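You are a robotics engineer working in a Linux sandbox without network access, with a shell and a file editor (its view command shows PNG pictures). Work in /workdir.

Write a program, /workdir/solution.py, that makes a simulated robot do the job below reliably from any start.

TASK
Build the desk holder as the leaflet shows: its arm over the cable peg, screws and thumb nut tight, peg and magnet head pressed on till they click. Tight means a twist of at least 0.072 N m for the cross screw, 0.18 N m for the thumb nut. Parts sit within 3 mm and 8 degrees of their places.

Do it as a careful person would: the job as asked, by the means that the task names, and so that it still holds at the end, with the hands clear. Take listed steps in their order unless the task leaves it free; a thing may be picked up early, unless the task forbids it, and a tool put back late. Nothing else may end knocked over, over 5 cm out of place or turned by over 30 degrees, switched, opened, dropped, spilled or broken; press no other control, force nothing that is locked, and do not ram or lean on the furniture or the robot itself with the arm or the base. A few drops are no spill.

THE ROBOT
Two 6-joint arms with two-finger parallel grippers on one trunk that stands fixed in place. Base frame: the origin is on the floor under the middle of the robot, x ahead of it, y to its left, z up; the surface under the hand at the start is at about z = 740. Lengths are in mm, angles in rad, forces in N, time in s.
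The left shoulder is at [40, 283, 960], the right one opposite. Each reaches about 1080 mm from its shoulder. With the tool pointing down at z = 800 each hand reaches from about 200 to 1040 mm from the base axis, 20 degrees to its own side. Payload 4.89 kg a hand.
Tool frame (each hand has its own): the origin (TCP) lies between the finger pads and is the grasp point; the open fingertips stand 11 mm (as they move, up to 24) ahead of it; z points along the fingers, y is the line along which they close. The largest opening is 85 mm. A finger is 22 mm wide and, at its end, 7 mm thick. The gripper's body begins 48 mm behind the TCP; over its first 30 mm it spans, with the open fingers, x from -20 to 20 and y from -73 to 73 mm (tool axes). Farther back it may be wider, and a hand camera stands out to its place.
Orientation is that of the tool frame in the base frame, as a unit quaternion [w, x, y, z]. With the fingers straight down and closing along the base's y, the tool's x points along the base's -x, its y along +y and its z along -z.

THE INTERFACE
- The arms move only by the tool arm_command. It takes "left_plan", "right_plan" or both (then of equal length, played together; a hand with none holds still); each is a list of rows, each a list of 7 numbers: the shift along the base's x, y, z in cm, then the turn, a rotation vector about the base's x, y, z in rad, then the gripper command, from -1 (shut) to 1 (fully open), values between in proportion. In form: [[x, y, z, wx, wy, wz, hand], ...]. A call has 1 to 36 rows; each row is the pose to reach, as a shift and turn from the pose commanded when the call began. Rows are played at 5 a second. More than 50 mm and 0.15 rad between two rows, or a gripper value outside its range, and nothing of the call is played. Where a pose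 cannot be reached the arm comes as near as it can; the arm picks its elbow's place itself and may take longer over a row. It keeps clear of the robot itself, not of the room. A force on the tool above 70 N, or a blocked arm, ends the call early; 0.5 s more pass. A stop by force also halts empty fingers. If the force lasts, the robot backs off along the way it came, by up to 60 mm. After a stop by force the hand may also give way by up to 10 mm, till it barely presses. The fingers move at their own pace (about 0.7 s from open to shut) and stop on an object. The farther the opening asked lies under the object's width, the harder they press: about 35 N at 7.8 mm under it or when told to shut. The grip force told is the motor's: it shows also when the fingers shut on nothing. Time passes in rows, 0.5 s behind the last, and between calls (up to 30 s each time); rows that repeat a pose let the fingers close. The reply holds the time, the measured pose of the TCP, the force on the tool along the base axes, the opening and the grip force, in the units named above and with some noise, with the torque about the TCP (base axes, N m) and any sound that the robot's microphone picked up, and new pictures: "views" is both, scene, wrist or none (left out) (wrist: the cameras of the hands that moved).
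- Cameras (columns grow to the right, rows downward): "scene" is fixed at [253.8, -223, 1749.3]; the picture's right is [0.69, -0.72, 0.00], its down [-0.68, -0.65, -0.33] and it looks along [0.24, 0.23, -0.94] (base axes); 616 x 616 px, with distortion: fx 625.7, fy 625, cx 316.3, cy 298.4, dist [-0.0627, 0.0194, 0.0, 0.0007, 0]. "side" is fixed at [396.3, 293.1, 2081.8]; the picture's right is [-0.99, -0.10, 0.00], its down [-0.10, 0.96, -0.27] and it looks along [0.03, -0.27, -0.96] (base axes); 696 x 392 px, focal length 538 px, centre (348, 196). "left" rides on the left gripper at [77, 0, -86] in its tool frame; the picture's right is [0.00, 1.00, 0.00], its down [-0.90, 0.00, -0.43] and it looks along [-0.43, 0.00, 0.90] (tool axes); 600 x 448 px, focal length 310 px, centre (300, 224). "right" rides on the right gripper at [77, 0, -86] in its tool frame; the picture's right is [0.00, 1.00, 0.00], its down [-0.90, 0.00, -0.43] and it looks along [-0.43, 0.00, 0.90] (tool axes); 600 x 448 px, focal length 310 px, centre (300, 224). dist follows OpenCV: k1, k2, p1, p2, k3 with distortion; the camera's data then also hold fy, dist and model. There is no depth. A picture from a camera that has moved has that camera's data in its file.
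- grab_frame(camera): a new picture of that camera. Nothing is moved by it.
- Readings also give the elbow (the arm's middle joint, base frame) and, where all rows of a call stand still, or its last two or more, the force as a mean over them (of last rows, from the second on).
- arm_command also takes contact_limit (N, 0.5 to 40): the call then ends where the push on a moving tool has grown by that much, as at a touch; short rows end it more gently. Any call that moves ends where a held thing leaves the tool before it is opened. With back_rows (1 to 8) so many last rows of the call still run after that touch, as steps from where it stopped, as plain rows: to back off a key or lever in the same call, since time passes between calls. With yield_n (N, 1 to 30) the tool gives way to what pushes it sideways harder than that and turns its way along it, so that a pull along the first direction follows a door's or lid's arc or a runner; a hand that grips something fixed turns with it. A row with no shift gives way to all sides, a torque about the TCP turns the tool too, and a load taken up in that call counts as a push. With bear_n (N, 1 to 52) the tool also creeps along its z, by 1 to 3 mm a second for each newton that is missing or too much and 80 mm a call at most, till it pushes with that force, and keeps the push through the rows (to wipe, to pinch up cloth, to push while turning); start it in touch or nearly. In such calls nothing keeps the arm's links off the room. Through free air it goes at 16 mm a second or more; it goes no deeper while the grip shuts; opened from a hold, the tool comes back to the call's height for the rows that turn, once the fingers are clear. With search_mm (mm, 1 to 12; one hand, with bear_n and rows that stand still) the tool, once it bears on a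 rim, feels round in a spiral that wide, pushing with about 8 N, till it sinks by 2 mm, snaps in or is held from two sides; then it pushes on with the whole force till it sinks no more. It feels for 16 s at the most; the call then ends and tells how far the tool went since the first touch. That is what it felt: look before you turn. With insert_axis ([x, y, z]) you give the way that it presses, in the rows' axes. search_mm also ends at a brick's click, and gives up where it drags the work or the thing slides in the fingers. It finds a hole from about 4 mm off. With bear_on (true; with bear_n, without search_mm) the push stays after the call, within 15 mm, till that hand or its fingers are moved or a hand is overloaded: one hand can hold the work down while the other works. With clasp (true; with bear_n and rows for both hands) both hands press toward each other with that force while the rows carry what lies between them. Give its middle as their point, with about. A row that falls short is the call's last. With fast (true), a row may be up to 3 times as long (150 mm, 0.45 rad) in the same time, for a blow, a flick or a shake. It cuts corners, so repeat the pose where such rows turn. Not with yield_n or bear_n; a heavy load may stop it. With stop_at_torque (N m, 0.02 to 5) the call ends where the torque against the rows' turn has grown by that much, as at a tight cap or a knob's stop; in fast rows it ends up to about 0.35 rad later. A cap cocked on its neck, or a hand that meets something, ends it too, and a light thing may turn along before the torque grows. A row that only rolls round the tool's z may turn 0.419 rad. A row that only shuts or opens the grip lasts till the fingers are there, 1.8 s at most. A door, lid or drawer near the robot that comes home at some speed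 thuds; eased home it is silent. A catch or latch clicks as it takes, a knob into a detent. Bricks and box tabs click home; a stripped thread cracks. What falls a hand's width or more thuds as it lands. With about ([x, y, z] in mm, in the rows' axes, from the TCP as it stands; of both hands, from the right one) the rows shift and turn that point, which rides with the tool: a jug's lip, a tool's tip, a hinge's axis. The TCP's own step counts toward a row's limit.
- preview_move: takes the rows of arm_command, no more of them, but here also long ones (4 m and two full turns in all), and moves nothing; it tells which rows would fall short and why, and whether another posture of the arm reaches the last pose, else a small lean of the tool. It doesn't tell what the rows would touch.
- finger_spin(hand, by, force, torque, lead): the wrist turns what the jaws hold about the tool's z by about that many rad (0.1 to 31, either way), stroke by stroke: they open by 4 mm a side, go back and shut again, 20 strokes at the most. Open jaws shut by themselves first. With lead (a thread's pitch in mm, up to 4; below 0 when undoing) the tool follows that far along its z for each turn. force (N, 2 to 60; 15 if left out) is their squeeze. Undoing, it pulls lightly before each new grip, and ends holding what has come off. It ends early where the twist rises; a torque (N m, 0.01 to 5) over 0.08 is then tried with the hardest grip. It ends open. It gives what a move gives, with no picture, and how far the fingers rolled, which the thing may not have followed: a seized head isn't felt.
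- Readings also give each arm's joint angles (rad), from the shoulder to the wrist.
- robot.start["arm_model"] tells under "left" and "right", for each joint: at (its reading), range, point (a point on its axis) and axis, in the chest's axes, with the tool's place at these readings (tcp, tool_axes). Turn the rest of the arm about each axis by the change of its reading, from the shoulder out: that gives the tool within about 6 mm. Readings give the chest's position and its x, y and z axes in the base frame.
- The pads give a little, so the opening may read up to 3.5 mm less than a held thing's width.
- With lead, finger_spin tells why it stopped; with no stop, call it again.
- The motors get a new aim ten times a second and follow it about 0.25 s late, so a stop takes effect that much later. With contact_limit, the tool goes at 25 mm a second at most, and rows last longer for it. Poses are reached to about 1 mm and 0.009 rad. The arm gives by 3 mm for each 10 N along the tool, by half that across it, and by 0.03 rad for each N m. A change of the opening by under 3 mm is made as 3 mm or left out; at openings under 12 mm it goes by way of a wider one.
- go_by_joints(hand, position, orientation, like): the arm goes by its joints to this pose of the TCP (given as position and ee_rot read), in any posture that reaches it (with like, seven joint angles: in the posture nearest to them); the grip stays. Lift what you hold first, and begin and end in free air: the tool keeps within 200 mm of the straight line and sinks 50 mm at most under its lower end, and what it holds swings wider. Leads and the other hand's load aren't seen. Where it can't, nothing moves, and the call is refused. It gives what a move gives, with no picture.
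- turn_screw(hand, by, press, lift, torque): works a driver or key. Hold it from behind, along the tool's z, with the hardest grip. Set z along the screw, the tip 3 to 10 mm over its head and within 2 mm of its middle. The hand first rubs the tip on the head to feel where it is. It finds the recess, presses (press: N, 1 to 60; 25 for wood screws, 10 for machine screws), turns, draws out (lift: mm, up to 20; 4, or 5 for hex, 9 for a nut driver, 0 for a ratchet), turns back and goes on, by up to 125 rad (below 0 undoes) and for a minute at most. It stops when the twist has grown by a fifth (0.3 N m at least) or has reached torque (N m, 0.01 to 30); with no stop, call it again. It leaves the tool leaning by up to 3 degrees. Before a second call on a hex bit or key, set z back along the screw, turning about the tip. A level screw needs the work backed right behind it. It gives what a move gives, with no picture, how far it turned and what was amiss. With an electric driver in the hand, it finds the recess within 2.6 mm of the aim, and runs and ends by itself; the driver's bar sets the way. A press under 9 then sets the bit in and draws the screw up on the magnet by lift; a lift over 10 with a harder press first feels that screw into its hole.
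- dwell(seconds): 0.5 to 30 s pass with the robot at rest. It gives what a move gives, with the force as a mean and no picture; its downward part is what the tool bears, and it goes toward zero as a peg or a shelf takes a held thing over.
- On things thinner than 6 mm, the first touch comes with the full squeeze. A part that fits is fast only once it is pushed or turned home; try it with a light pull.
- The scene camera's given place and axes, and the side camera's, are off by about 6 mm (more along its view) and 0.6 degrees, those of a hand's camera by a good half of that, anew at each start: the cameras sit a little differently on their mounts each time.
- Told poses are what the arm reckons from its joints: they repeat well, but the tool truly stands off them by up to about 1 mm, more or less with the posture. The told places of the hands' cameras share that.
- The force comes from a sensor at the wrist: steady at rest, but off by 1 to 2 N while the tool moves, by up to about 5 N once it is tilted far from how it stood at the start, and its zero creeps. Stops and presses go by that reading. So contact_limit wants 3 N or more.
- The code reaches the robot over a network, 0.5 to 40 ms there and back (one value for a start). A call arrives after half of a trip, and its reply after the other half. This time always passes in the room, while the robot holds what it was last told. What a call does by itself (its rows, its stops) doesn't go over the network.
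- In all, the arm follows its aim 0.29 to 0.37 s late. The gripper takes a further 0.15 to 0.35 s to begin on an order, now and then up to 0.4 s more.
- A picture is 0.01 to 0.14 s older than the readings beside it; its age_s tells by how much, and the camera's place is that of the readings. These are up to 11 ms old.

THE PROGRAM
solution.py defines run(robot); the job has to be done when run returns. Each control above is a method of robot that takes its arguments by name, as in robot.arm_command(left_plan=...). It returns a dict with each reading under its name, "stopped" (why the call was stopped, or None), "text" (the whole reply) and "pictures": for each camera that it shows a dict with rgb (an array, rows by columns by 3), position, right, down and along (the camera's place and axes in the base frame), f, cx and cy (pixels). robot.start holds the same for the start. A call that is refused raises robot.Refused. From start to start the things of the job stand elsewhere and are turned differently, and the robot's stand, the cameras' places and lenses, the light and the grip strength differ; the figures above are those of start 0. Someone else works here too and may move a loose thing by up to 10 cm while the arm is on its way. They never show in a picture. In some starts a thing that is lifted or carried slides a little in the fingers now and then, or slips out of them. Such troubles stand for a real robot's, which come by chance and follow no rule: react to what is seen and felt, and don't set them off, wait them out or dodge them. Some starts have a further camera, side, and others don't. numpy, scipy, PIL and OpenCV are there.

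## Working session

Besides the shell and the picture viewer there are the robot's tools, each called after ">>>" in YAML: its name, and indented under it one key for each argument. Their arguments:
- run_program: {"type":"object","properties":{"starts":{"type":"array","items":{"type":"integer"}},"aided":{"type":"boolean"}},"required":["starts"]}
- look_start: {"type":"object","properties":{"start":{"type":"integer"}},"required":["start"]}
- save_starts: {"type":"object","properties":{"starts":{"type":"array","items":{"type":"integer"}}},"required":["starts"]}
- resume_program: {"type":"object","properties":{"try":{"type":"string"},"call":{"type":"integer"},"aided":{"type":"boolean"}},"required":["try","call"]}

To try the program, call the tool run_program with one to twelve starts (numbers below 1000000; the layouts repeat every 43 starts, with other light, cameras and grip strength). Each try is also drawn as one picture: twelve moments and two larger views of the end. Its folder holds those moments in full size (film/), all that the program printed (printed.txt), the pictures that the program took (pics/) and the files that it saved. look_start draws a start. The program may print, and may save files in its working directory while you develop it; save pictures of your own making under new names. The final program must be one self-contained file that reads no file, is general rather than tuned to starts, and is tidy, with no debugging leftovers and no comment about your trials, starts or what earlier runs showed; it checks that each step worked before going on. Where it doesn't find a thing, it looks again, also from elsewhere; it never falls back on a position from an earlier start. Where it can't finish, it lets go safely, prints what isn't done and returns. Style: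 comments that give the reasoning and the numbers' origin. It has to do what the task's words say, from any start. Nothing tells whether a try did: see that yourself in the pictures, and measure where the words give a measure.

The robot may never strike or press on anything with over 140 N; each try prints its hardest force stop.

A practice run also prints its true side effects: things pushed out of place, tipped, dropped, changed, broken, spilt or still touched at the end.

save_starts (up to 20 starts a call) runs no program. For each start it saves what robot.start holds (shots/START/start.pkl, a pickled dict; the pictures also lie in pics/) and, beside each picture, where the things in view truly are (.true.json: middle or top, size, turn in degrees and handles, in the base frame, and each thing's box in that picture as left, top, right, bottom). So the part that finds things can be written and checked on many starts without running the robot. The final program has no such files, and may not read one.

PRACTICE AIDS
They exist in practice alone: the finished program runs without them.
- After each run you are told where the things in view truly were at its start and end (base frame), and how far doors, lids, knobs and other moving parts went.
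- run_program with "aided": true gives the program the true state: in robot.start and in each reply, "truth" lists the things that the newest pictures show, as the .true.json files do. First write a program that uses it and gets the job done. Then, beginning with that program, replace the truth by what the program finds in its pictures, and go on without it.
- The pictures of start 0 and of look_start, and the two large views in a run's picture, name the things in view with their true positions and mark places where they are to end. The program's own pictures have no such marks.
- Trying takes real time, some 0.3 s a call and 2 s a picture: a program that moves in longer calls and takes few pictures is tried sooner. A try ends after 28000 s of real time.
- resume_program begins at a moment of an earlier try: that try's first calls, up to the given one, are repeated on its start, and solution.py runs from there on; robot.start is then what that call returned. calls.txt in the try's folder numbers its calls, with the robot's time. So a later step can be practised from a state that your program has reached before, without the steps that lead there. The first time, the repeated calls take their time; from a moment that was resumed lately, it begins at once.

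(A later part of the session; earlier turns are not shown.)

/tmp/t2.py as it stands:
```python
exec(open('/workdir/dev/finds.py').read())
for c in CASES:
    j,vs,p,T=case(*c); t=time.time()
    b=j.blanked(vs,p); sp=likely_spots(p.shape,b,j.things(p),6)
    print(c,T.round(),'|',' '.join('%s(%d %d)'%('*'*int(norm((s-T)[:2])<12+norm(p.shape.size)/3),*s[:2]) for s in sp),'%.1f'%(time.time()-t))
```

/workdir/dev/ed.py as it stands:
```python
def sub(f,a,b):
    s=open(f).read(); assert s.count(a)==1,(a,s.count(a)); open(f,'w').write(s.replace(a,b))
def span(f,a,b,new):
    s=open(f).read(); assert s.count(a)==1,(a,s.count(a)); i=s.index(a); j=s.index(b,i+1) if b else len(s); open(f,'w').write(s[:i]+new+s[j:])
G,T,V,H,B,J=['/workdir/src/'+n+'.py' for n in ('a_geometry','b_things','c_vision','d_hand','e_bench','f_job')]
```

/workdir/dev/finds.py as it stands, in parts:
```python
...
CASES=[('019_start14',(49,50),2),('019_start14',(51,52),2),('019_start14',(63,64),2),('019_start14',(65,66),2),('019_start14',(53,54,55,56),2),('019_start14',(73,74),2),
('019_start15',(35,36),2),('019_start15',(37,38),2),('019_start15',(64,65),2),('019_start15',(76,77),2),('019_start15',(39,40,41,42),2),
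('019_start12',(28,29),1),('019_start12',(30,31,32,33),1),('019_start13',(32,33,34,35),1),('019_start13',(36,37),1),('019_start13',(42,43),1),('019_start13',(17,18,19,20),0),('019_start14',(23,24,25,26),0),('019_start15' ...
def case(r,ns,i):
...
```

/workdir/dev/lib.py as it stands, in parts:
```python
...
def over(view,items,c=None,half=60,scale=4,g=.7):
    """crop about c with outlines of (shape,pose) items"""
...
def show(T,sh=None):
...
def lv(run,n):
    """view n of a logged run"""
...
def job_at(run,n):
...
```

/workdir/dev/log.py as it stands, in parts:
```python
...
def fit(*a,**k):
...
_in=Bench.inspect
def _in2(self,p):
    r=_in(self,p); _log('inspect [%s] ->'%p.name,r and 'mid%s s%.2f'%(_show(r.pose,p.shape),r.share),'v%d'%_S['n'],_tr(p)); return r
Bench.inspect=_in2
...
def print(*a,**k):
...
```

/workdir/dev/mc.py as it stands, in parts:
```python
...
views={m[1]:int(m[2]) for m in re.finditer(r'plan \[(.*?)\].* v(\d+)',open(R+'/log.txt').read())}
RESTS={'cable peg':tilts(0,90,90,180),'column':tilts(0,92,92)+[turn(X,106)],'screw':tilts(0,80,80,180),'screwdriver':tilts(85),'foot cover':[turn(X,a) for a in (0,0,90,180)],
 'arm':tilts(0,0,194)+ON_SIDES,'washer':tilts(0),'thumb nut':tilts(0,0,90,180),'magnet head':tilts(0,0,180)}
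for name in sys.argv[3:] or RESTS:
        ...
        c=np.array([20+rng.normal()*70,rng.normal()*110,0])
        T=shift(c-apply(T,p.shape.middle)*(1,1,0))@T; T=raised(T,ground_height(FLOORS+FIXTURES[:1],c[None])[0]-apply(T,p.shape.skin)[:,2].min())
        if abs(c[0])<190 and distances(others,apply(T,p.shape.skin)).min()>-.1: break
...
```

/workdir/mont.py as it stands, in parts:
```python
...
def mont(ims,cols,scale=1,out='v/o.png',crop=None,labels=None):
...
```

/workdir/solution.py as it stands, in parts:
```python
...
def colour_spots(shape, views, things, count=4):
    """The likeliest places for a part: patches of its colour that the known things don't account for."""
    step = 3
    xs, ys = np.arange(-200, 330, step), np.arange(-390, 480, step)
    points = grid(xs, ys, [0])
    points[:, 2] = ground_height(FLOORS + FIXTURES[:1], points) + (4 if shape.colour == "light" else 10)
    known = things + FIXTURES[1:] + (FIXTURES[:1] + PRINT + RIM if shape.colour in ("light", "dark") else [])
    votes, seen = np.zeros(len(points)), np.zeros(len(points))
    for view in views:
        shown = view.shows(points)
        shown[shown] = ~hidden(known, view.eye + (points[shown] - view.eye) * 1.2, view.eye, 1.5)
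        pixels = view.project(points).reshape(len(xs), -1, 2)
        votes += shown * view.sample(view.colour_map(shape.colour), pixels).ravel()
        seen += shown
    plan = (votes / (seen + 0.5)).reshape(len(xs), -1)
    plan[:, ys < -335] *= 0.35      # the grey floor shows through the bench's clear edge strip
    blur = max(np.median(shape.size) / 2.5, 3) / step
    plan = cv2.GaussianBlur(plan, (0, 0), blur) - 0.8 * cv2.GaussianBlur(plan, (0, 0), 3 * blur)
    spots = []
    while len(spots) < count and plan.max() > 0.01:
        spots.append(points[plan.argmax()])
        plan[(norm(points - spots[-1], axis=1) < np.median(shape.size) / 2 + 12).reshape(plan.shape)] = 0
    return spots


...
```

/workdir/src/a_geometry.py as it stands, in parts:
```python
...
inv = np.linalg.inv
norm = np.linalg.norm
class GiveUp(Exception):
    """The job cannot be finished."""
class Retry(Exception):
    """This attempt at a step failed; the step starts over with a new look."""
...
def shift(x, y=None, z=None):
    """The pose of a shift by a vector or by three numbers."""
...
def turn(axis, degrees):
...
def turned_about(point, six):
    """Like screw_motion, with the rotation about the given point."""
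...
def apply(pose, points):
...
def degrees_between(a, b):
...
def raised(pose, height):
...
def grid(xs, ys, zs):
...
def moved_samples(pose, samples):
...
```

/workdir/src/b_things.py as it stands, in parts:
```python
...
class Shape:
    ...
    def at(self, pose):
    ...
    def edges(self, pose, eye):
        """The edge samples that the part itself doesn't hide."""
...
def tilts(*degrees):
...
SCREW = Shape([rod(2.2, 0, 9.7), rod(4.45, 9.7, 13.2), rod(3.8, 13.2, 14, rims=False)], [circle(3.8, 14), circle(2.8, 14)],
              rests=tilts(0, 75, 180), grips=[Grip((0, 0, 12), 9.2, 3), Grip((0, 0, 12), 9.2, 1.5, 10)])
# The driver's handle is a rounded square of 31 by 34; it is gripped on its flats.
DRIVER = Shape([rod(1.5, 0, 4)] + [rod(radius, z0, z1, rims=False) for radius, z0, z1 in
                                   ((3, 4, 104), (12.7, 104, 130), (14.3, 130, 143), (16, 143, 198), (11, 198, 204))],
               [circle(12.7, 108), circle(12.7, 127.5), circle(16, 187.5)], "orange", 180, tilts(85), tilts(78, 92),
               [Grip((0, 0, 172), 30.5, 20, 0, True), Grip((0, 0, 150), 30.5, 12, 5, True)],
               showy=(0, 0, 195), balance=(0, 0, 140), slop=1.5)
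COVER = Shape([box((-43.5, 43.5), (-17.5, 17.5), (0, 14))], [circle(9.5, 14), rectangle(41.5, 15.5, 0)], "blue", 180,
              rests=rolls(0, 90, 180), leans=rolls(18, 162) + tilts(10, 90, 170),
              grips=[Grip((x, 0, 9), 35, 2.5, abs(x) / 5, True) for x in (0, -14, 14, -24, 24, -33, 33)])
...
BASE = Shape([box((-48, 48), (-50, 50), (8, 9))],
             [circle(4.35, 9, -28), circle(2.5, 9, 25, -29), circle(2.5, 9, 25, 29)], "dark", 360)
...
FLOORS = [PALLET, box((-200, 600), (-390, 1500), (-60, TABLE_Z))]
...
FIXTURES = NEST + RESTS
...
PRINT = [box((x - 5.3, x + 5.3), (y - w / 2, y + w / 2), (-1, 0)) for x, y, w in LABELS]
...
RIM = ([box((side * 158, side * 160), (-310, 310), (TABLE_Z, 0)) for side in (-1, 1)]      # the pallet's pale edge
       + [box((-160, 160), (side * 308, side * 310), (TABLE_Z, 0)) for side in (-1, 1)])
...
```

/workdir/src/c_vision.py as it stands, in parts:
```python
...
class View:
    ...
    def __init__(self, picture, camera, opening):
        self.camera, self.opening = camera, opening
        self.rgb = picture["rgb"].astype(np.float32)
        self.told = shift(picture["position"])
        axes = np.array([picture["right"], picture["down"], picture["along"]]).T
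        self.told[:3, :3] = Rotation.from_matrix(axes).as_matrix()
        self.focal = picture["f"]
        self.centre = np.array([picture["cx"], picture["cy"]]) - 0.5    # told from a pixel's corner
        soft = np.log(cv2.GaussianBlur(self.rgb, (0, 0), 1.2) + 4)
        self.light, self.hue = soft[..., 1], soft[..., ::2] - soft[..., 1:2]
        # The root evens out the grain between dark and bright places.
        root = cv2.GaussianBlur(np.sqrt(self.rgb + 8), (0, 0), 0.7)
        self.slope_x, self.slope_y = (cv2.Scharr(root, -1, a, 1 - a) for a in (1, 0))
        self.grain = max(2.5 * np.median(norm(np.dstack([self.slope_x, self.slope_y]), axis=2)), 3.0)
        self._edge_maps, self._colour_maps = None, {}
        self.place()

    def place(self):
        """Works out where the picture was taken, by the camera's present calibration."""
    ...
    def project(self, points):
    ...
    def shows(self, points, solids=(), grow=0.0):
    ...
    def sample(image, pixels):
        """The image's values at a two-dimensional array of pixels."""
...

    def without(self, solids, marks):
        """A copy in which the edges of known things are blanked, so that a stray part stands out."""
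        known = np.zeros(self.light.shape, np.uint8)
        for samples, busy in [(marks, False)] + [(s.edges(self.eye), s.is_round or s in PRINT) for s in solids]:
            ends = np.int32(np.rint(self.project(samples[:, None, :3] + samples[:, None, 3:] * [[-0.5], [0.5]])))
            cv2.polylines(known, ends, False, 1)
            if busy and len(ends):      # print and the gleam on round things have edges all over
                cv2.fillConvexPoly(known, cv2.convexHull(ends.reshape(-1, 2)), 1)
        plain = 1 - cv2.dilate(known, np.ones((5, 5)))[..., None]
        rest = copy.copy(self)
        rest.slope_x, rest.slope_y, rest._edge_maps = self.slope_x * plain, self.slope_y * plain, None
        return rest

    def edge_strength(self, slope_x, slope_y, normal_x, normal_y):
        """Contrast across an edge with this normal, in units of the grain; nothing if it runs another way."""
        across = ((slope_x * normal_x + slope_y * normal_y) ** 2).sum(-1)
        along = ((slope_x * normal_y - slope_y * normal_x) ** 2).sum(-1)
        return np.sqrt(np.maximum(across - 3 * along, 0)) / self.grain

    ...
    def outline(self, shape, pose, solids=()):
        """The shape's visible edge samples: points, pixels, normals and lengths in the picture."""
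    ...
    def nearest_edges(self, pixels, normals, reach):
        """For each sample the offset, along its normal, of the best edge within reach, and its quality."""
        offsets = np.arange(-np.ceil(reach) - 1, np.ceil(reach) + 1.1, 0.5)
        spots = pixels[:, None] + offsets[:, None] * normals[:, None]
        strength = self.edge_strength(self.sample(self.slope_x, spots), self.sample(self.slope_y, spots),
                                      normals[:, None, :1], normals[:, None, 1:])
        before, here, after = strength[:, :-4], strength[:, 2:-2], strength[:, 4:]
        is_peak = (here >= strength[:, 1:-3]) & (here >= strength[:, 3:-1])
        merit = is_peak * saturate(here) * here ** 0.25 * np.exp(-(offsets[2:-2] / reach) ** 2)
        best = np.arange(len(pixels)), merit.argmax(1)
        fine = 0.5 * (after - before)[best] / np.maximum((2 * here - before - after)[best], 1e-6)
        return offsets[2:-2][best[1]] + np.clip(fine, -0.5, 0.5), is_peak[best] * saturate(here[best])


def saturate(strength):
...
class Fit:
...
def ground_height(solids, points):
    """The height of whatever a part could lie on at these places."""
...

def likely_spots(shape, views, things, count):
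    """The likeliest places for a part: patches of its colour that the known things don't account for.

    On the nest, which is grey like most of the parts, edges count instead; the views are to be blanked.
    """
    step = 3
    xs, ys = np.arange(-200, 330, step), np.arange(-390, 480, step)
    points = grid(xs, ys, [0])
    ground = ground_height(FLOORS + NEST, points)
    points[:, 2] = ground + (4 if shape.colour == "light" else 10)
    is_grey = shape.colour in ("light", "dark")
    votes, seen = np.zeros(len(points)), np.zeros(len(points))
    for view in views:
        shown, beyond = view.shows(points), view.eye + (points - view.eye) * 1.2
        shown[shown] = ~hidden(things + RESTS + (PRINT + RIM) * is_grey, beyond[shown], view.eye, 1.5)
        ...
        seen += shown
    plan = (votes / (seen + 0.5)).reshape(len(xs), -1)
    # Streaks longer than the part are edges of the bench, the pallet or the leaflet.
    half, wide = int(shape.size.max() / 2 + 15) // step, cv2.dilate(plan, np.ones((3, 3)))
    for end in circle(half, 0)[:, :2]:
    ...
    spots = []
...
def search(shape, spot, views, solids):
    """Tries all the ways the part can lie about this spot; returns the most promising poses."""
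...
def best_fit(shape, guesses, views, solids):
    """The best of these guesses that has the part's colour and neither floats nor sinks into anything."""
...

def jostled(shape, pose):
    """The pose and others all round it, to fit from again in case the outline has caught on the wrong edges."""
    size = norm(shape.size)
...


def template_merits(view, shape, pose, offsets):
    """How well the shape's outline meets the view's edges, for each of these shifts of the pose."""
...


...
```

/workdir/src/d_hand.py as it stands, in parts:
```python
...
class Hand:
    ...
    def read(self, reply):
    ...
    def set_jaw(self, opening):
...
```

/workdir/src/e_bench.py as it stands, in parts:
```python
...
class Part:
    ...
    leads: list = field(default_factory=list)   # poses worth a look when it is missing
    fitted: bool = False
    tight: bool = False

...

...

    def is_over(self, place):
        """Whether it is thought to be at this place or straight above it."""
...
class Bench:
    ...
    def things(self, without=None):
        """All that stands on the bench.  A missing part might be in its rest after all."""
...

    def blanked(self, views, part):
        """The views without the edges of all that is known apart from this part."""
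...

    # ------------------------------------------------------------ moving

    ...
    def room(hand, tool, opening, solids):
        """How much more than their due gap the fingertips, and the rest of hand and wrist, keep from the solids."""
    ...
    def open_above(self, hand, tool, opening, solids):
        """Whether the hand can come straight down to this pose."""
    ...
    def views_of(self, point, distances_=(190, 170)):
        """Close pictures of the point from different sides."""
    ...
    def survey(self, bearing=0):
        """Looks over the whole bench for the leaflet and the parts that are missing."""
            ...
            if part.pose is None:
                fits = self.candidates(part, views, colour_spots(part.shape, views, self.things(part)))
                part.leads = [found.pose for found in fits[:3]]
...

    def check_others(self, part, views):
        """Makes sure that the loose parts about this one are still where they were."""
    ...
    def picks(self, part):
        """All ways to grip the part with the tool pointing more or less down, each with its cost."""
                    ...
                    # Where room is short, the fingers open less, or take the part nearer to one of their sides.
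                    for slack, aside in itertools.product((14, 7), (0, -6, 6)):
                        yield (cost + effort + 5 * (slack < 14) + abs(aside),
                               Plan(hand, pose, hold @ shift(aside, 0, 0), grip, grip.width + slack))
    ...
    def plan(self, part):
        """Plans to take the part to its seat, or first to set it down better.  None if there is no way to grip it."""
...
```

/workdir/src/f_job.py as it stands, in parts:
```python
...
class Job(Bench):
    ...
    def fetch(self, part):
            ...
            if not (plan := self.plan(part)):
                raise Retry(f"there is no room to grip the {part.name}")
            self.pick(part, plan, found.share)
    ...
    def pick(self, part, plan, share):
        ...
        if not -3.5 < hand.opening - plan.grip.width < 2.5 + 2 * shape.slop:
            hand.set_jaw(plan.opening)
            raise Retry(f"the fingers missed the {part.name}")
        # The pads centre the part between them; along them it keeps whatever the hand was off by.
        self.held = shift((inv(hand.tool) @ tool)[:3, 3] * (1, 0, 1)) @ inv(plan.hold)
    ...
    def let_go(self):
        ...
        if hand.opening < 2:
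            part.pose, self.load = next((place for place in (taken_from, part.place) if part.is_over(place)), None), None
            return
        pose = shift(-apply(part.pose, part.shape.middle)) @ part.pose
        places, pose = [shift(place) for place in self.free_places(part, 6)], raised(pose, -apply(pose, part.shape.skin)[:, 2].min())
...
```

```bash
cd /workdir && cat > /tmp/e.py <<'E'
exec(open('/workdir/dev/ed.py').read())
sub(V,'''        self._edge_maps, self._colour_maps = None, {}
''','''        self.weight = np.ones_like(self.light)      # how much an edge counts at each pixel
        self._edge_maps, self._colour_maps = None, {}
''')
span(V,'    def without','    def edge_strength','''    def muted(self, solids, marks):
        """A copy in which the edges of known things count half, so that a stray part stands out."""
        known = np.zeros(self.light.shape, np.uint8)
        for samples, busy in [(marks, False)] + [(s.edges(self.eye), s.is_round or s in PRINT) for s in solids]:
            ends = np.int32(np.rint(self.project(samples[:, None, :3] + samples[:, None, 3:] * [[-0.5], [0.5]])))
            cv2.polylines(known, ends, False, 1)
            if busy and len(ends):      # print and the gleam on round things have edges all over
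                cv2.fillConvexPoly(known, cv2.convexHull(ends.reshape(-1, 2)), 1)
        muted = copy.copy(self)
        muted.weight = 1 - np.float32(0.5) * cv2.dilate(known, np.ones((5, 5)))
        muted._edge_maps = self.edge_maps * muted.weight
        return muted

''')
sub(V,'''        merit = is_peak * saturate(here) * here ** 0.25 * np.exp(-(offsets[2:-2] / reach) ** 2)
        best = np.arange(len(pixels)), merit.argmax(1)
''','''        quality = is_peak * saturate(here) * self.sample(self.weight, spots[:, 2:-2])
        best = np.arange(len(pixels)), (quality * here ** 0.25 * np.exp(-(offsets[2:-2] / reach) ** 2)).argmax(1)
''')
sub(V,'is_peak[best] * saturate(here[best])','quality[best]')
sub(V,'the views are to be blanked','the views are to be muted')
span(B,'    def blanked','    # ------------------------------------------------------------ moving','''    def muted(self, views, part):
        """The views with the edges muted of all that is known apart from this part."""
        marks = [moved_samples(other.pose, other.shape.marks) for other in [self.base] + self.parts
                 if other is not part and other.pose is not None]
        solids = self.solids(part) + BASE.at(self.base.pose) + PRINT + RIM
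        return [view.muted(solids, np.vstack(marks)) for view in views]

''')
span(B,'                fits = self.candidates(part, views, colour_spots','    def check_others','''                fits = self.candidates(part, views)
                part.leads = [found.pose for found in fits]
                if fits and fits[0].share > 0.35:
                    part.pose = part.leads.pop(0)

    def candidates(self, part, views):
        """Up to three fits at the likeliest places in these views, best first.  A clear find ends the search."""
        views, solids, fits = self.muted(views, part), self.solids(part), []
        for spot in likely_spots(part.shape, views, self.things(part)):
            seeing = sorted((view for view in views if view.shows(spot[None])[0]), key=lambda v: norm(v.eye - spot))
            if seeing and (found := fit_about(part.shape, spot, seeing, solids)):
                fits.append(found)
                if found.share > 0.55 and found.merit > 60:
                    break
        fits.sort(key=lambda found: -found.merit / np.sqrt(found.length + 30))
        middles = [apply(found.pose, part.shape.middle) for found in fits]
        return [found for k, found in enumerate(fits)
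                if found.share > 0.27 and all(norm(middles[k] - other) > 8 for other in middles[:k])][:3]

    def leads(self, part):
        """The poses at which the part may be, the likeliest first.  As they run out, it looks for more."""
        yield part.pose
        yield from part.leads
        yield part.home
        for bearing in (0, 60, -60):
            part.pose = None
            self.survey(bearing)
            yield from [part.pose] + part.leads + [part.place]
            for point in grid([40 - 2 * bearing], (0, 200, -200), [0]):
                yield from (found.pose for found in self.candidates(part, self.views_of(point, (250, 250))))

    def locate(self, part):
        """Finds the part's pose from close by and returns the fit."""
        for count, part.pose in enumerate(pose for pose in self.leads(part) if pose is not None):
            views = self.views_of(apply(part.pose, part.shape.middle), np.add((240, 160), part.shape.size[2] / 2))
            self.check_others(part, views)
            if found := self.inspect(part, views):
                part.pose, part.leads = found.pose, []
                return found
            if count == 0:      # it has most likely rolled or been put somewhere near
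                part.leads[:0] = [found.pose for found in self.candidates(part, views)]
        part.pose = None
        raise GiveUp(f"the {part.name} was not found")

    def inspect(self, part, views):
        """The part's fit at about the place where it is thought to be, or None if it isn't there."""
        shape, solids = part.shape, self.solids(part)
        if part.is_over(part.home):
            rock = 0.03 if shape is DRIVER else 0       # the driver leans in its bore, on its tip
            play = 0.2 if shape in (DRIVER, SCREW) else 3
            found = fit(shape, part.home, views, solids, (play, play, 0, rock, rock, 0.05), frame=part.home)
            if found.share > 0.4:
                return found
        views = self.muted(views, part)
        fits = [fit_about(shape, apply(part.pose, shape.showy), views, solids, [part.pose])]
        if part.is_over(part.place):
            # It may have come to rest anywhere on the way down to its seat.
            fits += [fit(shape, raised(part.place, up) @ turn(Z, spin), views, solids, (2, 2, 3, 0.1, 0.1, 0.2))
                     for up in np.arange(0, part.entry + 3, 5) for spin in range(0, shape.symmetry or 1, 12)]
        if not (found := max(filter(None, fits), key=Fit.rank, default=None)):
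            return None
        # A screw mirrors its surroundings and shows less of its outline.  Each vain try at a place adds doubt.
        doubts = sum(norm((found.pose - pose)[:3, 3]) < 12 for pose in part.misses)
        return found if found.share > (0.33 if shape is SCREW else 0.38) + 0.04 * doubts else None

''')
sub(B,'''    fitted: bool = False
''','''    misses: list = field(default_factory=list)  # poses at which it could not be gripped
    fitted: bool = False
''')
sub(V,'def likely_spots(shape, views, things, count):','def likely_spots(shape, views, things, count=5):')
span(V,'def jostled','def template_merits','''def fit_about(shape, spot, views, solids, guesses=()):
    """The best fit of a part that lies about this spot in any way, or None."""
    found = best_fit(shape, [*guesses, *search(shape, spot, views[:3], solids)], views, solids)
    steps = np.diag([1 + norm(shape.size) / 40] * 3 + [0.05 + 4 / norm(shape.size)] * 3)
    for _ in range(2):
        if found and 0.22 < found.share < 0.6:      # the outline may have caught on the wrong edges
            middle = apply(found.pose, shape.middle)
            found = best_fit(shape, [turned_about(middle, step) @ found.pose for step in (0 * steps[0], *steps, *-steps)],
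                             views, solids)
    return found


''')
sub(J,'''                raise Retry(f"there is no room to grip the {part.name}")''','''                part.misses.append(part.pose)
                raise Retry(f"there is no room to grip the {part.name}")''')
sub(J,'''            hand.set_jaw(plan.opening)
            raise Retry(f"the fingers missed''','''            hand.set_jaw(plan.opening)
            part.misses.append(part.pose)
            raise Retry(f"the fingers missed''')
sub(J,'''            part.pose, self.load = next((place for place in (taken_from, part.place) if part.is_over(place)), None), None
            return
''','''            below = raised(part.pose, -apply(part.pose, part.shape.skin)[:, 2].min())
            part.pose, self.load = next(filter(part.is_over, (taken_from, part.place)), below), None
            return
''')
s=open('/workdir/dev/log.py').read().replace('def _in2(self,p):\n    r=_in(self,p)','def _in2(self,p,v):\n    r=_in(self,p,v)'); open('/workdir/dev/log.py','w').write(s)
E
python3 /tmp/e.py; cat > /tmp/t4.py <<'E'
exec(open('/workdir/dev/finds.py').read())
for c in CASES:
    j,vs,p,T=case(*c); t=time.time(); out=[]
    for g in j.candidates(p,vs):
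        m=apply(g.pose,p.shape.middle)
        out.append('%s(%d %d t%d) s%.2f'%('*'*int(norm(m-T)<3),*m[:2],degrees_between(g.pose[:3,2],Z),g.share))
    print(c[1],p.name[:3],' '.join(out),'%.0fs'%(time.time()-t),flush=True)
E
cat > dev/insp.py <<'E'
# re-run every logged inspection and first survey against truth
exec(open('/workdir/dev/lib.py').read())
import re
for R in sum((sorted(glob.glob('runs/'+a)) for a in sys.argv[1:]),[]):
    L=open(R+'/log.txt').read(); out=[]
    m=re.search(r'candidates .* v(\d+)',L); n=int(m[1]); j,v=job_at(R,n+1); vs=[lv(R,k) for k in range(n-3,n+1)]
    for w in vs: w.camera=vs[-1].camera; w.place()
    for p in j.parts: p.pose=p.home
    it=iter(vs); j.view_of=lambda *a:next(it); j.survey()
    def err(p,pose,vs):
        T=[apply(inv(w.camera.pallet),t['centre']) for w in vs for t in w.d['truth'] or [] if t['name'].endswith(p.name)]
        return min([norm(apply(pose,p.shape.middle)-t) for t in T],default=99)
    out.append('survey '+' '.join(p.name[-3:]+('-' if p.pose is None else '%.0f'%err(p,p.pose,vs)) for p in j.parts if p.home is None)+' |')
    for m in re.finditer(r'inspect \[(.*?)\] -> (None|mid\((\S+) (\S+) .* t(\S+) .* s(\S+)) v(\d+)',L):
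        n=int(m[7]); j,v=job_at(R,n); vs=[lv(R,n-1),v]
        ps=[q for q in j.parts if q.name==m[1] and q.pose is not None]
        if not ps: continue
        p=min(ps,key=lambda q:norm(v.project(apply(q.pose,q.shape.middle))-(300,170)))
        if p.is_home and m[2]!='None': continue
        f=j.inspect(p,vs)
        out.append('%s %s>%s'%(p.name[-3:],m[6] and 't%d%s'%(float(m[5]),m[6][1:]),f and 't%d%s e%.0f'%(degrees_between(f.pose[:3,2],Z),('%.2f'%f.share)[1:],err(p,f.pose,vs))))
    print(R[5:],'; '.join(out),flush=True)
E
python3 /tmp/t4.py > /tmp/o4 2>&1 & python3 dev/insp.py '020_*' ; wait; cat /tmp/o4
```

```text
020_start10 survey peg0 umn1 ver1 nut4 ead1 |; peg t0.73>t0.67 e0; umn t0.70>t0.56 e0; ver t0.70>t0.63 e1; nut t59.57>t58.55 e1; ead t0.64>t0.60 e1
020_start16 survey peg1 umn1 ver1 nut1 ead1 |; peg t0.72>t0.70 e0; umn t0.78>t0.72 e0; ver t0.81>t0.58 e0; nut t0.74>t0.75 e0; ead t0.71>t0.59 e1
020_start17 survey peg0 umn0 ver0 nut0 ead0 |; peg t0.73>t0.75 e0; peg None>None; peg t178.71>t180.67 e1; peg t88.68>t90.67 e0; peg t90.72>t90.73 e0; peg t88.67>t90.65 e0; peg t90.72>t90.72 e0; peg t88.68>t89.67 e0; peg t90.72>t90.72 e0; peg t88.69>t90.66 e0; peg t90.72>t90.72 e0; peg t88.68>t90.66 e1
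020_start18 survey peg1 umn1 ver1 nut2 ead2 |; peg t0.74>t0.64 e1; umn t0.81>t0.77 e1; ver t0.85>t0.82 e1; nut t0.76>t0.67 e1; ead t39.66>t39.62 e1
020_start21 survey peg1 umn1 ver1 nut- ead1 |; peg t0.70>t0.67 e1; peg None>None; peg t87.63>t90.61 e0; peg t88.65>t90.65 e1; peg t89.68>t90.68 e1; umn t0.67>t0.58 e1; ver t0.69>t0.64 e0; nut t29.72>t29.64 e1; ead t0.61>t0.57 e1
020_start22 survey peg1 umn1 ver1 nut0 ead1 |; peg t178.69>t178.69 e1; peg t91.70>t90.66 e1; umn t0.66>t0.60 e1; ver t0.70>t0.63 e0; nut t0.69>t0.69 e0; ead t0.68>t0.65 e1
020_start3 survey peg2 umn2 ver2 nut1 ead- |; peg t0.64>t0.62 e1; umn t0.67>t0.63 e1; ver t0.65>t0.57 e1; nut t0.77>t0.77 e1; ead t0.74>t0.67 e1
020_start35 survey peg1 umn1 ver1 nut1 ead1 |; peg t89.62>t90.61 e1; peg t47.69>t47.64 e1; umn t0.70>t0.65 e1; ver t0.74>t0.66 e1; nut t0.62>t0.62 e1; ead t0.64>t0.57 e1
020_start36 survey peg1 umn0 ver1 nut1 ead0 |; peg t0.59>t0.51 e1; umn t0.69>t0.67 e0; rew t13.58>t0.44 e0; rew None>None; rew None>None; rew None>None
020_start4 survey peg0 umn0 ver0 nut0 ead- |; peg t0.71>t0.70 e0; umn t0.72>t0.68 e0; ver t0.65>t0.53 e0; nut t0.63>t0.57 e0; ead t0.57>t0.52 e1
020_start7 survey peg1 umn1 ver0 nut0 ead3 |; peg t0.72>t0.62 e1; umn t0.70>t0.62 e1; ver t0.76>t0.71 e1; nut t0.71>t0.61 e1; ead t11.73>t9.67 e1
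020_start9 survey peg2 umn1 ver2 nut2 ead2 |; peg t179.76>t180.72 e1; peg t89.76>t90.67 e1; umn t0.73>t0.56 e1; ver t1.74>t1.74 e3; ver t0.82>t0.79 e0; nut t0.76>t0.76 e1; ead t0.67>t0.58 e1
(49, 50) scr *(42 62 t74) s0.38 3s
(51, 52) scr *(41 63 t74) s0.39 (33 -312 t27) s0.40 (-157 -295 t28) s0.35 3s
(63, 64) scr *(41 63 t74) s0.37 (-199 56 t86) s0.32 (-200 18 t89) s0.29 3s
(65, 66) scr *(42 62 t75) s0.41 3s
(53, 54, 55, 56) scr *(42 62 t75) s0.33 5s
(73, 74) scr *(42 62 t74) s0.46 (74 -31 t84) s0.32 2s
(35, 36) scr *(41 64 t75) s0.42 2s
(37, 38) scr *(41 65 t74) s0.37 2s
(64, 65) scr (40 69 t17) s0.43 2s
(76, 77) scr *(41 65 t75) s0.36 4s
(39, 40, 41, 42) scr (40 63 t20) s0.38 6s
(28, 29) col *(-17 14 t5) s0.64 6s
(30, 31, 32, 33) col *(-17 14 t5) s0.65 10s
(32, 33, 34, 35) col (-100 9 t90) s0.56 6s
(36, 37) col *(-99 3 t92) s0.43 23s
(42, 43) col *(-99 3 t91) s0.56 3s
(17, 18, 19, 20) cab *(135 21 t28) s0.44 4s
(23, 24, 25, 26) cab (-79 -266 t55) s0.53 3s
(15, 16) cab *(69 -88 t0) s0.78 1s
```

```bash
cd /workdir && python3 - <<'E'
exec(open('/workdir/dev/ed.py').read())
sub(T,'rests=tilts(0, 75, 180)','rests=tilts(75, 180)')
E
cat > /tmp/t6.py <<'E'
exec(open('/workdir/dev/lib.py').read())
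import re
ims=[]
for R,i in (('runs/020_start21',8),('runs/020_start3',9),('runs/020_start4',9)):
    L=open(R+'/log.txt').read()
    m=re.search(r'candidates .* v(\d+)',L); n=int(m[1]); j,v=job_at(R,n+1); vs=[lv(R,k) for k in range(n-3,n+1)]
    p=j.parts[i]; print([l[:200] for l in L.split('\n') if 'candidates [%s'%p.name in l][0])
    T=[apply(inv(w.camera.pallet),t['centre']) for w in vs for t in w.d['truth'] or [] if t['name'].endswith(p.name)][0]
    p.pose=None
    print(T,[s[:2] for s in likely_spots(p.shape,j.muted(vs,p),j.things(p))],[(show(f.pose,p.shape),round(f.share,2)) for f in j.candidates(p,vs)])
    ims+=[over(w,[],T,40,3) for w in vs]
R='runs/020_start9'; L=open(R+'/log.txt').read(); m=re.search(r'inspect \[foot cover.* v(\d+).*',L); print(m[0]); n=int(m[1]); j,v=job_at(R,n+1)
ims+=[over(lv(R,k),[(COVER,j.cover.pose)],None,120,1) for k in (n-1,n)]
mont(ims,4)
E
python3 /tmp/t6.py
```

```text
   31 candidates [thumb nut] -> [fit(-9.5 -316.8 -9.2 t30.7 y-80.3) s0.77 m131] v9
[  -9.4  -320.02   -1.72] [array([ 310., -303.]), array([-140., -177.]), array([-62.,  18.]), array([ -53., -132.]), array([-86.,  18.])] []
   30 candidates [magnet head] -> [fit(39.4 -303.2 0.0 t0.0 y0.0) s0.82 m359] v9
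[  39.29 -303.3     8.89] [array([  88., -159.]), array([  61., -129.]), array([199., 291.]), array([  97., -198.]), array([ -44., -126.])] []
   31 candidates [magnet head] -> [fit(-67.7 -300.1 0.0 t0.0 y-0.0) s0.62 m204] v9
[ -68.58 -299.88    8.47] [array([  79., -141.]), array([  94., -252.]), array([205., 285.]), array([ -29., -111.]), array([ -89., -297.])] [('(-68.1 -299.7 8.8 t0 y-22)', np.float64(0.56)), ('(197.9 276.9 14.2 t79 y74)', np.float64(0.34))]
inspect [foot cover] -> mid(-98.8 189.0 7.0 t0.0 y69.1) s0.82 v69 true(-99 189 8 t0)
```

View /workdir/v/o.png

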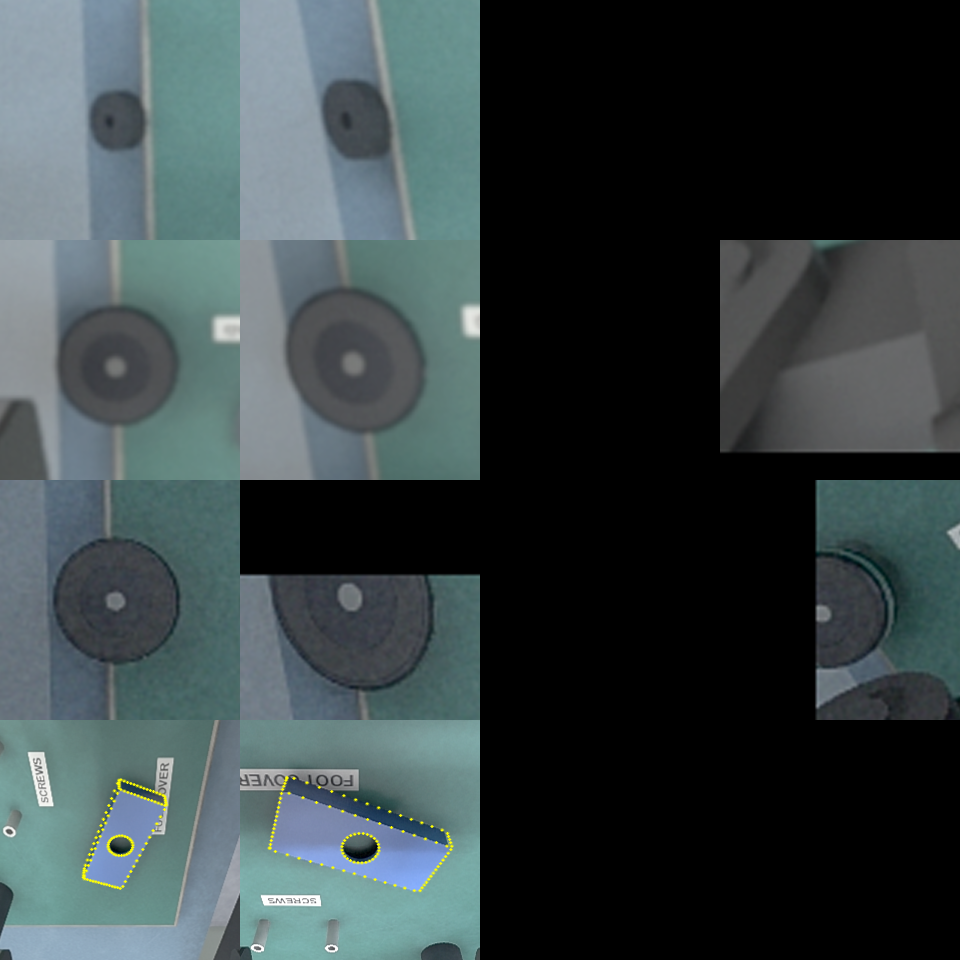

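```bash
cd /workdir && python3 - <<'E'
exec(open('/workdir/dev/ed.py').read())
sub(V,'''    # Streaks longer than''','''    plan[:, ys < -335] *= 0.35      # the grey floor shows through the bench's clear edge strip
    # Streaks longer than''')
sub(V,'int(shape.size.max() / 2 + 15) // step','int(shape.size.max() + 10) // step')
E
sed -i 's/    for m in re.finditer(r.inspect/    for m in [] if os.environ.get("S") else re.finditer(r'"'"'inspect/; s/^import re/import re,os/' dev/insp.py
S=1 python3 dev/insp.py '017_*' '019_*' '021_*' '024_*' > /tmp/o4 2>&1 & S=1 python3 dev/insp.py '020_*' ; wait; cat /tmp/o4; sed -i 's/blanked/muted/; s/,6)/)/' /tmp/t2.py; python3 /tmp/t2.py | cut -d'|' -f2
```

```text
020_start10 survey peg0 umn1 ver1 nut3 ead1 |
020_start16 survey peg1 umn1 ver1 nut1 ead1 |
020_start17 survey peg0 umn0 ver0 nut0 ead0 |
020_start18 survey peg1 umn1 ver1 nut2 ead2 |
020_start21 survey peg1 umn1 ver1 nut1 ead1 |
020_start22 survey peg1 umn1 ver1 nut0 ead1 |
020_start3 survey peg2 umn2 ver2 nut1 ead1 |
020_start35 survey peg1 umn1 ver1 nut1 ead1 |
020_start36 survey peg1 umn0 ver1 nut1 ead0 |
020_start4 survey peg0 umn0 ver0 nut0 ead0 |
020_start7 survey peg1 umn1 ver0 nut0 ead4 |
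020_start9 survey peg2 umn1 ver2 nut2 ead2 |
017_start0 survey peg0 umn0 ver1 nut1 ead1 |
017_start1 survey peg1 umn1 ver1 nut1 ead1 |
017_start2 survey peg1 umn2 ver1 nut2 ead1 |
017_start5 survey peg1 umn1 ver1 nut1 ead1 |
017_start6 survey peg1 umn1 ver1 nut1 ead1 |
017_start8 survey peg1 umn1 ver1 nut1 ead1 |
019_start12 survey peg0 umn1 ver1 nut1 ead1 |
019_start13 survey peg1 umn1 ver1 nut1 ead4 |
019_start14 survey peg0 umn0 ver1 nut0 ead1 |
019_start15 survey peg1 umn1 ver2 nut2 ead2 |
Traceback (most recent call last):
  File "/workdir/dev/insp.py", line 5, in <module>
    L=open(R+'/log.txt').read(); out=[]
      ~~~~^^^^^^^^^^^^^^
FileNotFoundError: [Errno 2] No such file or directory: 'runs/021_start0/log.txt'
 *(43 66) (229 312) (217 300) (13 -15) (190 -30) 0.3
 *(43 66) (43 -309) (-191 -138) (-158 -294) (169 -333) 0.3
 *(40 63) (-194 36) (-194 -15) (-194 60) (-194 -123) 0.3
 *(43 63) (46 21) (190 -135) (34 45) (187 -117) 0.3
 *(43 60) (208 240) (49 327) (199 93) (211 285) 0.6
 *(40 66) (85 -9) (85 -27) (79 -48) (91 9) 0.3
 (-89 -306) (-194 183) *(43 66) (-101 -345) (241 -234) 0.3
 (-20 -306) (226 -330) *(40 63) (-158 -297) (-188 -141) 0.3
 *(46 81) *(43 66) (217 -153) (214 -87) (13 -120) 0.3
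 *(40 60) *(46 81) (13 -15) (-26 -69) (-2 0) 0.3
 *(43 60) (55 333) (-56 -132) (211 6) (214 -60) 0.6
 *(-8 3) (328 -363) (-38 114) (280 -348) *(-8 54) 0.4
 *(-11 15) *(-11 66) *(-26 -33) *(34 39) *(25 -21) 0.7
 *(-62 9) *(-113 3) (-17 30) (-20 -21) (-59 60) 0.6
 *(-80 3) *(-131 -3) (-32 18) (-44 -33) (-155 -333) 0.4
 *(-71 15) *(-122 9) (-26 36) (-200 54) (-200 105) 0.4
 *(136 21) *(148 6) (49 324) 0.5
 *(-77 -264) (16 333) *(-92 -276) 0.5
 *(73 -90) (85 -105) *(58 -78) 0.3
```

```bash
cd /workdir && sed -i "s/'screw':tilts(0,80,80,180)/'screw':tilts(75,75,75,180)/; s/+ON_SIDES/+rolls(90,-90)/; s/FIXTURES\[:1\]/FIXTURES[:2]/" dev/mc.py && python3 - <<'E'
exec(open('/workdir/dev/ed.py').read())
sub(B,'(0, -6, 6)):','(0, -5, 5, -8.5, 8.5)):')
sub(B,'+ abs(aside),','+ aside ** 2 / 5,')
E
(timeout 560 python3 dev/mc.py 1 14 screw 'thumb nut' 'magnet head' washer > /tmp/o1 2>&1 &  timeout 560 python3 dev/mc.py 2 10 'cable peg' column screwdriver 'foot cover' arm > /tmp/o2 2>&1; wait); cat /tmp/o1 /tmp/o2 | awk '{printf "%s%s", $0, (NR%2?"   ||  ":"\n")}'
```

```text
screw 1 (43.1 -143.3 3.9 t75 y-18) FAIL 2s   ||  screw 2 (51.2 -59.1 11.1 t75 y112) FAIL 5s
screw 1 (40.6 3.1 12.9 t75 y-162) 40>34 25>25 9s   ||  screw 0 (22.8 -32.2 12.9 t75 y163) 50>25 2s
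screw 0 (90.5 -298.2 3.9 t75 y175) FAIL 3s   ||  screw 1 (7.8 -46.4 12.9 t75 y-99) 50>25 3s
screw 2 (11.4 233.0 3.9 t75 y-11) FAIL 3s   ||  screw 0 (-6.4 224.7 3.9 t75 y-136) 40>34 25>25 9s
screw 3 (-16.0 -181.3 7.0 t180 y-166) FAIL 0s   ||  screw 3 (27.6 -135.0 7.0 t180 y-158) FAIL 0s
screw 0 (-46.1 -10.8 3.9 t75 y94) FAIL 5s   ||  screw 2 (22.5 -55.7 11.1 t75 y-176) 10>65 25>25 10s
screw 2 (42.5 -90.0 3.9 t75 y-114) 10>65 25>25 9s   ||  screw 3 (-15.1 96.7 7.0 t180 y109) FAIL 0s
thumb nut 0 (18.6 -137.4 7.0 t0 y-50) 0>0 1s   ||  thumb nut 3 (23.8 30.0 16.0 t180 y-81) FAIL 24s
thumb nut 2 (73.2 -181.4 13.7 t90 y-130) 45>44 0>0 4s   ||  thumb nut 3 (-0.8 -89.2 7.0 t180 y-6) 55>35 45>45 0>0 17s
thumb nut 0 (37.7 98.5 7.0 t0 y-148) 0>0 1s   ||  thumb nut 1 (12.3 -49.0 16.0 t0 y-62) 18>18 0>0 8s
thumb nut 3 (33.6 -179.4 7.0 t180 y-92) 55>35 45>45 0>0 15s   ||  thumb nut 2 (13.4 -28.5 22.7 t90 y143) FAIL 16s
thumb nut 0 (-137.6 -15.3 7.0 t0 y152) 0>0 1s   ||  thumb nut 1 (-41.3 -166.6 7.0 t0 y-164) 0>0 1s
thumb nut 2 (126.7 -167.7 13.7 t90 y-149) 35>54 0>0 3s   ||  thumb nut 1 (63.2 280.3 7.0 t0 y131) 6>6 0>0 10s
thumb nut 0 (61.2 -92.5 7.0 t0 y73) 0>0 1s   ||  thumb nut 0 (-4.4 58.5 14.2 t0 y113) 0>0 2s
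magnet head 1 (122.0 -5.9 8.7 t0 y176) 6>6 2s   ||  magnet head 0 (-62.3 17.6 8.7 t0 y83) 0>0 1s
magnet head 2 (-97.0 91.3 8.7 t180 y-174) 54>35 45>45 0>0 8s   ||  magnet head 1 (-62.1 70.2 8.7 t0 y103) 0>0 1s
magnet head 0 (23.2 96.8 8.7 t0 y-0) 0>0 1s   ||  magnet head 0 (26.1 -171.0 8.7 t0 y-70) 0>0 1s
magnet head 1 (22.9 -177.9 8.7 t0 y172) 0>0 1s   ||  magnet head 1 (-27.1 -2.6 15.9 t0 y104) 18>18 7s
magnet head 1 (-47.8 -32.6 8.7 t0 y-13) 0>0 1s   ||  magnet head 0 (-25.3 -26.3 15.9 t0 y-169) 6>6 3s
magnet head 0 (-16.9 -139.1 8.7 t0 y17) 0>0 1s   ||  magnet head 1 (-8.0 -222.1 8.7 t0 y-73) 0>0 1s
magnet head 1 (-78.9 84.7 8.7 t0 y8) 0>0 1s   ||  magnet head 2 (-58.8 10.5 8.7 t180 y-146) 54>35 54>35 0>0 12s
washer 0 (34.2 -176.6 2.0 t0 y95) 0>0 1s   ||  washer 0 (-22.2 -169.4 2.0 t0 y-93) 0>0 1s
washer 0 (-4.8 35.7 11.0 t0 y12) FAIL 30s   ||  washer 0 (15.8 27.0 11.0 t0 y56) FAIL 30s
washer 0 (25.4 49.0 11.0 t0 y167) FAIL 30s   ||  washer 0 (-40.4 68.2 2.0 t0 y8) 0>0 1s
washer 0 (-52.2 4.3 2.0 t0 y33) 0>0 2s   ||  washer 0 (-44.0 -68.8 2.0 t0 y122) 0>0 1s
washer 0 (-152.0 341.0 -10.0 t0 y-26) 0>0 1s   ||  washer 0 (-31.1 94.7 2.0 t0 y41) 0>0 1s
washer 0 (-104.6 69.0 2.0 t0 y-133) 0>0 1s   ||  washer 0 (-43.6 48.2 2.0 t0 y-119) 0>0 1s
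washer 0 (-27.2 -153.1 2.0 t0 y9) 0>0 1s   ||  washer 0 (-41.3 110.2 2.0 t0 y-128) 0>0 1s
cable peg 3 (-8.9 -268.6 12.0 t180 y-73) 45>44 45>45 3s   ||  cable peg 1 (100.1 -35.8 17.1 t90 y-144) 45>44 0>0 7s
cable peg 0 (-3.0 -87.1 12.0 t0 y54) 0>0 1s   ||  cable peg 3 (58.2 -66.8 19.2 t180 y48) 45>44 45>45 3s
cable peg 1 (-42.5 92.6 9.9 t90 y141) 45>44 1s   ||  cable peg 1 (37.0 198.2 9.9 t90 y158) 4>4 35>54 4s
cable peg 3 (112.7 -206.0 12.0 t180 y8) 45>44 35>54 3s   ||  cable peg 2 (-79.3 16.9 9.9 t90 y-107) 45>44 0>0 7s
cable peg 0 (26.2 110.0 12.0 t0 y-59) 0>0 1s   ||  cable peg 3 (0.4 -84.8 12.0 t180 y96) 45>44 45>45 5s
column 0 (-54.6 -168.3 63.0 t0 y-60) 0>0 1s   ||  column 0 (103.9 8.1 70.2 t0 y176) 0>0 1s
column 0 (49.1 -30.4 72.0 t0 y-160) 0>0 1s   ||  column 0 (-43.4 20.9 63.0 t0 y4) 0>0 1s
column 1 (-38.5 157.1 10.0 t92 y173) 27>65 0>0 2s   ||  column 3 (137.5 84.2 20.5 t106 y-8) 50>55 0>0 1s
column 3 (68.4 145.2 20.5 t106 y-42) 41>65 0>0 1s   ||  column 0 (-128.5 82.7 63.0 t0 y-104) 0>0 1s
column 3 (2.4 104.3 20.5 t106 y96) 41>65 0>0 2s   ||  column 3 (0.2 63.5 27.7 t106 y-33) 41>65 0>0 1s
screwdriver 0 (85.1 -93.4 12.5 t85 y171) 30>54 0>0 0s   ||  screwdriver 0 (103.1 149.9 12.5 t85 y156) 20>65 0>0 0s
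screwdriver 0 (-113.3 72.3 12.5 t85 y-144) 40>44 0>0 0s   ||  screwdriver 0 (-21.7 -197.0 12.5 t85 y24) 20>65 0>0 0s
screwdriver 0 (-33.7 83.8 12.5 t85 y-143) 30>54 0>0 0s   ||  screwdriver 0 (127.4 147.8 12.5 t85 y112) 20>65 0>0 0s
screwdriver 0 (-69.9 -191.2 12.5 t85 y124) 40>45 0>0 0s   ||  screwdriver 0 (-56.8 132.0 12.5 t85 y-123) 40>44 0>0 0s
screwdriver 0 (153.6 -22.9 12.5 t85 y47) 20>65 0>0 0s   ||  screwdriver 0 (-93.2 126.7 12.5 t85 y109) 30>55 0>0 0s
foot cover 2 (52.0 178.8 17.5 t90 y67) FAIL 0s   ||  foot cover 3 (121.6 133.3 7.0 t180 y112) 45>45 45>45 18>18 11s
foot cover 1 (5.9 33.2 16.0 t0 y-138) 18>18 3s   ||  foot cover 2 (39.9 129.7 17.5 t90 y59) FAIL 0s
foot cover 0 (-119.4 -237.7 7.0 t0 y-70) 25>25 8s   ||  foot cover 0 (28.9 138.1 7.0 t0 y-134) 25>25 8s
foot cover 2 (57.0 -107.5 17.5 t90 y5) FAIL 0s   ||  foot cover 0 (60.3 196.8 7.0 t0 y-18) 18>18 6s
foot cover 2 (-67.6 139.0 17.5 t90 y-1) FAIL 0s   ||  foot cover 2 (144.7 26.9 17.5 t90 y119) FAIL 0s
arm 2 (58.8 67.9 27.7 t166 y-9) 31>45 34>55 0>0 3s   ||  arm 2 (0.4 -92.1 20.5 t166 y153) 41>35 64>25 0s
arm 0 (114.6 -159.6 13.0 t0 y70) 0>0 0s   ||  arm 4 (3.9 -44.0 21.0 t90 y17) FAIL 0s
arm 3 (113.4 125.6 12.0 t90 y147) FAIL 0s   ||  arm 3 (-45.9 -210.2 12.0 t90 y13) FAIL 0s
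arm 4 (5.5 159.4 12.0 t90 y72) FAIL 0s   ||  arm 1 (-18.6 -104.9 13.0 t0 y-58) 0>0 0s
arm 2 (-17.7 67.2 27.7 t166 y57) 31>45 64>25 0s   ||  arm 2 (79.7 -47.8 29.5 t166 y156) 61>14 35>54 0>0 4s
```

```bash
cd /workdir && cat > dev/why.py <<'E'
exec(open('/workdir/dev/lib.py').read())
import re,collections
R='runs/017_start0'
views={m[1]:int(m[2]) for m in re.finditer(r'plan \[(.*?)\].* v(\d+)',open(R+'/log.txt').read())}
def why(name,x,y,t,yaw):
    j,v=job_at(R,views[name]); p=[q for q in j.parts if q.name==name][-1]; others=j.solids(p)
    T=turn(Z,yaw)@turn(Y,t); c=np.array([x,y,0.]); T=shift(c-apply(T,p.shape.middle)*(1,1,0))@T; p.pose=raised(T,ground_height(FLOORS+FIXTURES[:2],c[None])[0]-apply(T,p.shape.skin)[:,2].min())
    C=collections.Counter()
    for cost,pl in j.picks(p):
        tool=pl.pose@pl.hold
        if cost==np.inf: C['reach']+=1; continue
        a,b=j.room(pl.hand,tool,pl.opening,others)
        k='tips' if a<0 else 'rest' if b<0 else 'above' if not j.open_above(pl.hand,tool,pl.opening,others) else 'ok%d/%d'%(degrees_between(tool[:3,2],-Z),degrees_between(pl.hold[:3,2],-Z))
        C[k]+=1
    print(name,x,y,dict(C)); print([(q.name,show(q.pose)) for q in j.parts if q.pose is not None and norm((q.pose-p.pose)[:2,3])<70]); return j,p
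E
cat > /tmp/t7.py <<'E'
exec(open('/workdir/dev/why.py').read())
for a in [(-46.1,-10.8,75,94),(90.5,-298.2,75,175),(51.2,-59.1,75,112),(11.4,233,75,-11),(43.1,-143.3,75,-18)]: why('screw',*a)
E
python3 /tmp/t7.py
```

```text
screw -46.1 -10.8 {'tips': 5420, 'reach': 180}
[('cable peg', '(12.0 -0.0 2.0 t0 y0)'), ('screw', '(-45.6 -17.5 2.1 t75 y94)'), ('foot cover', '(-100.6 -29.0 1.3 t0 y11)')]
screw 90.5 -298.2 {'reach': 2540, 'tips': 3052, 'ok0/74': 4, 'ok17/65': 1, 'ok14/74': 2, 'ok10/84': 1}
[('screw', '(97.2 -298.8 2.1 t75 y175)'), ('magnet head', '(55.1 -281.2 0.0 t0 y100)')]
screw 51.2 -59.1 {'tips': 4818, 'reach': 660, 'ok0/75': 12, 'ok0/74': 12, 'ok50/125': 2, 'ok40/115': 2, 'ok30/105': 16, 'ok20/95': 16, 'ok10/85': 6, 'rest': 48, 'ok10/84': 6, 'ok39/115': 2}
[('column', '(65.3 -0.0 9.0 t0 y-0)'), ('screw', '(53.7 -65.4 9.3 t75 y112)')]
screw 11.4 233 {'tips': 3900, 'reach': 1700}
[('screw', '(4.8 234.3 2.1 t75 y-11)'), ('screwdriver', '(19.5 255.0 0.0 t0 y0)')]
screw 43.1 -143.3 {'tips': 4060, 'reach': 1540}
[('screw', '(36.7 -141.2 2.1 t75 y-18)'), ('arm', '(100.5 -130.0 8.0 t0 y0)')]
```

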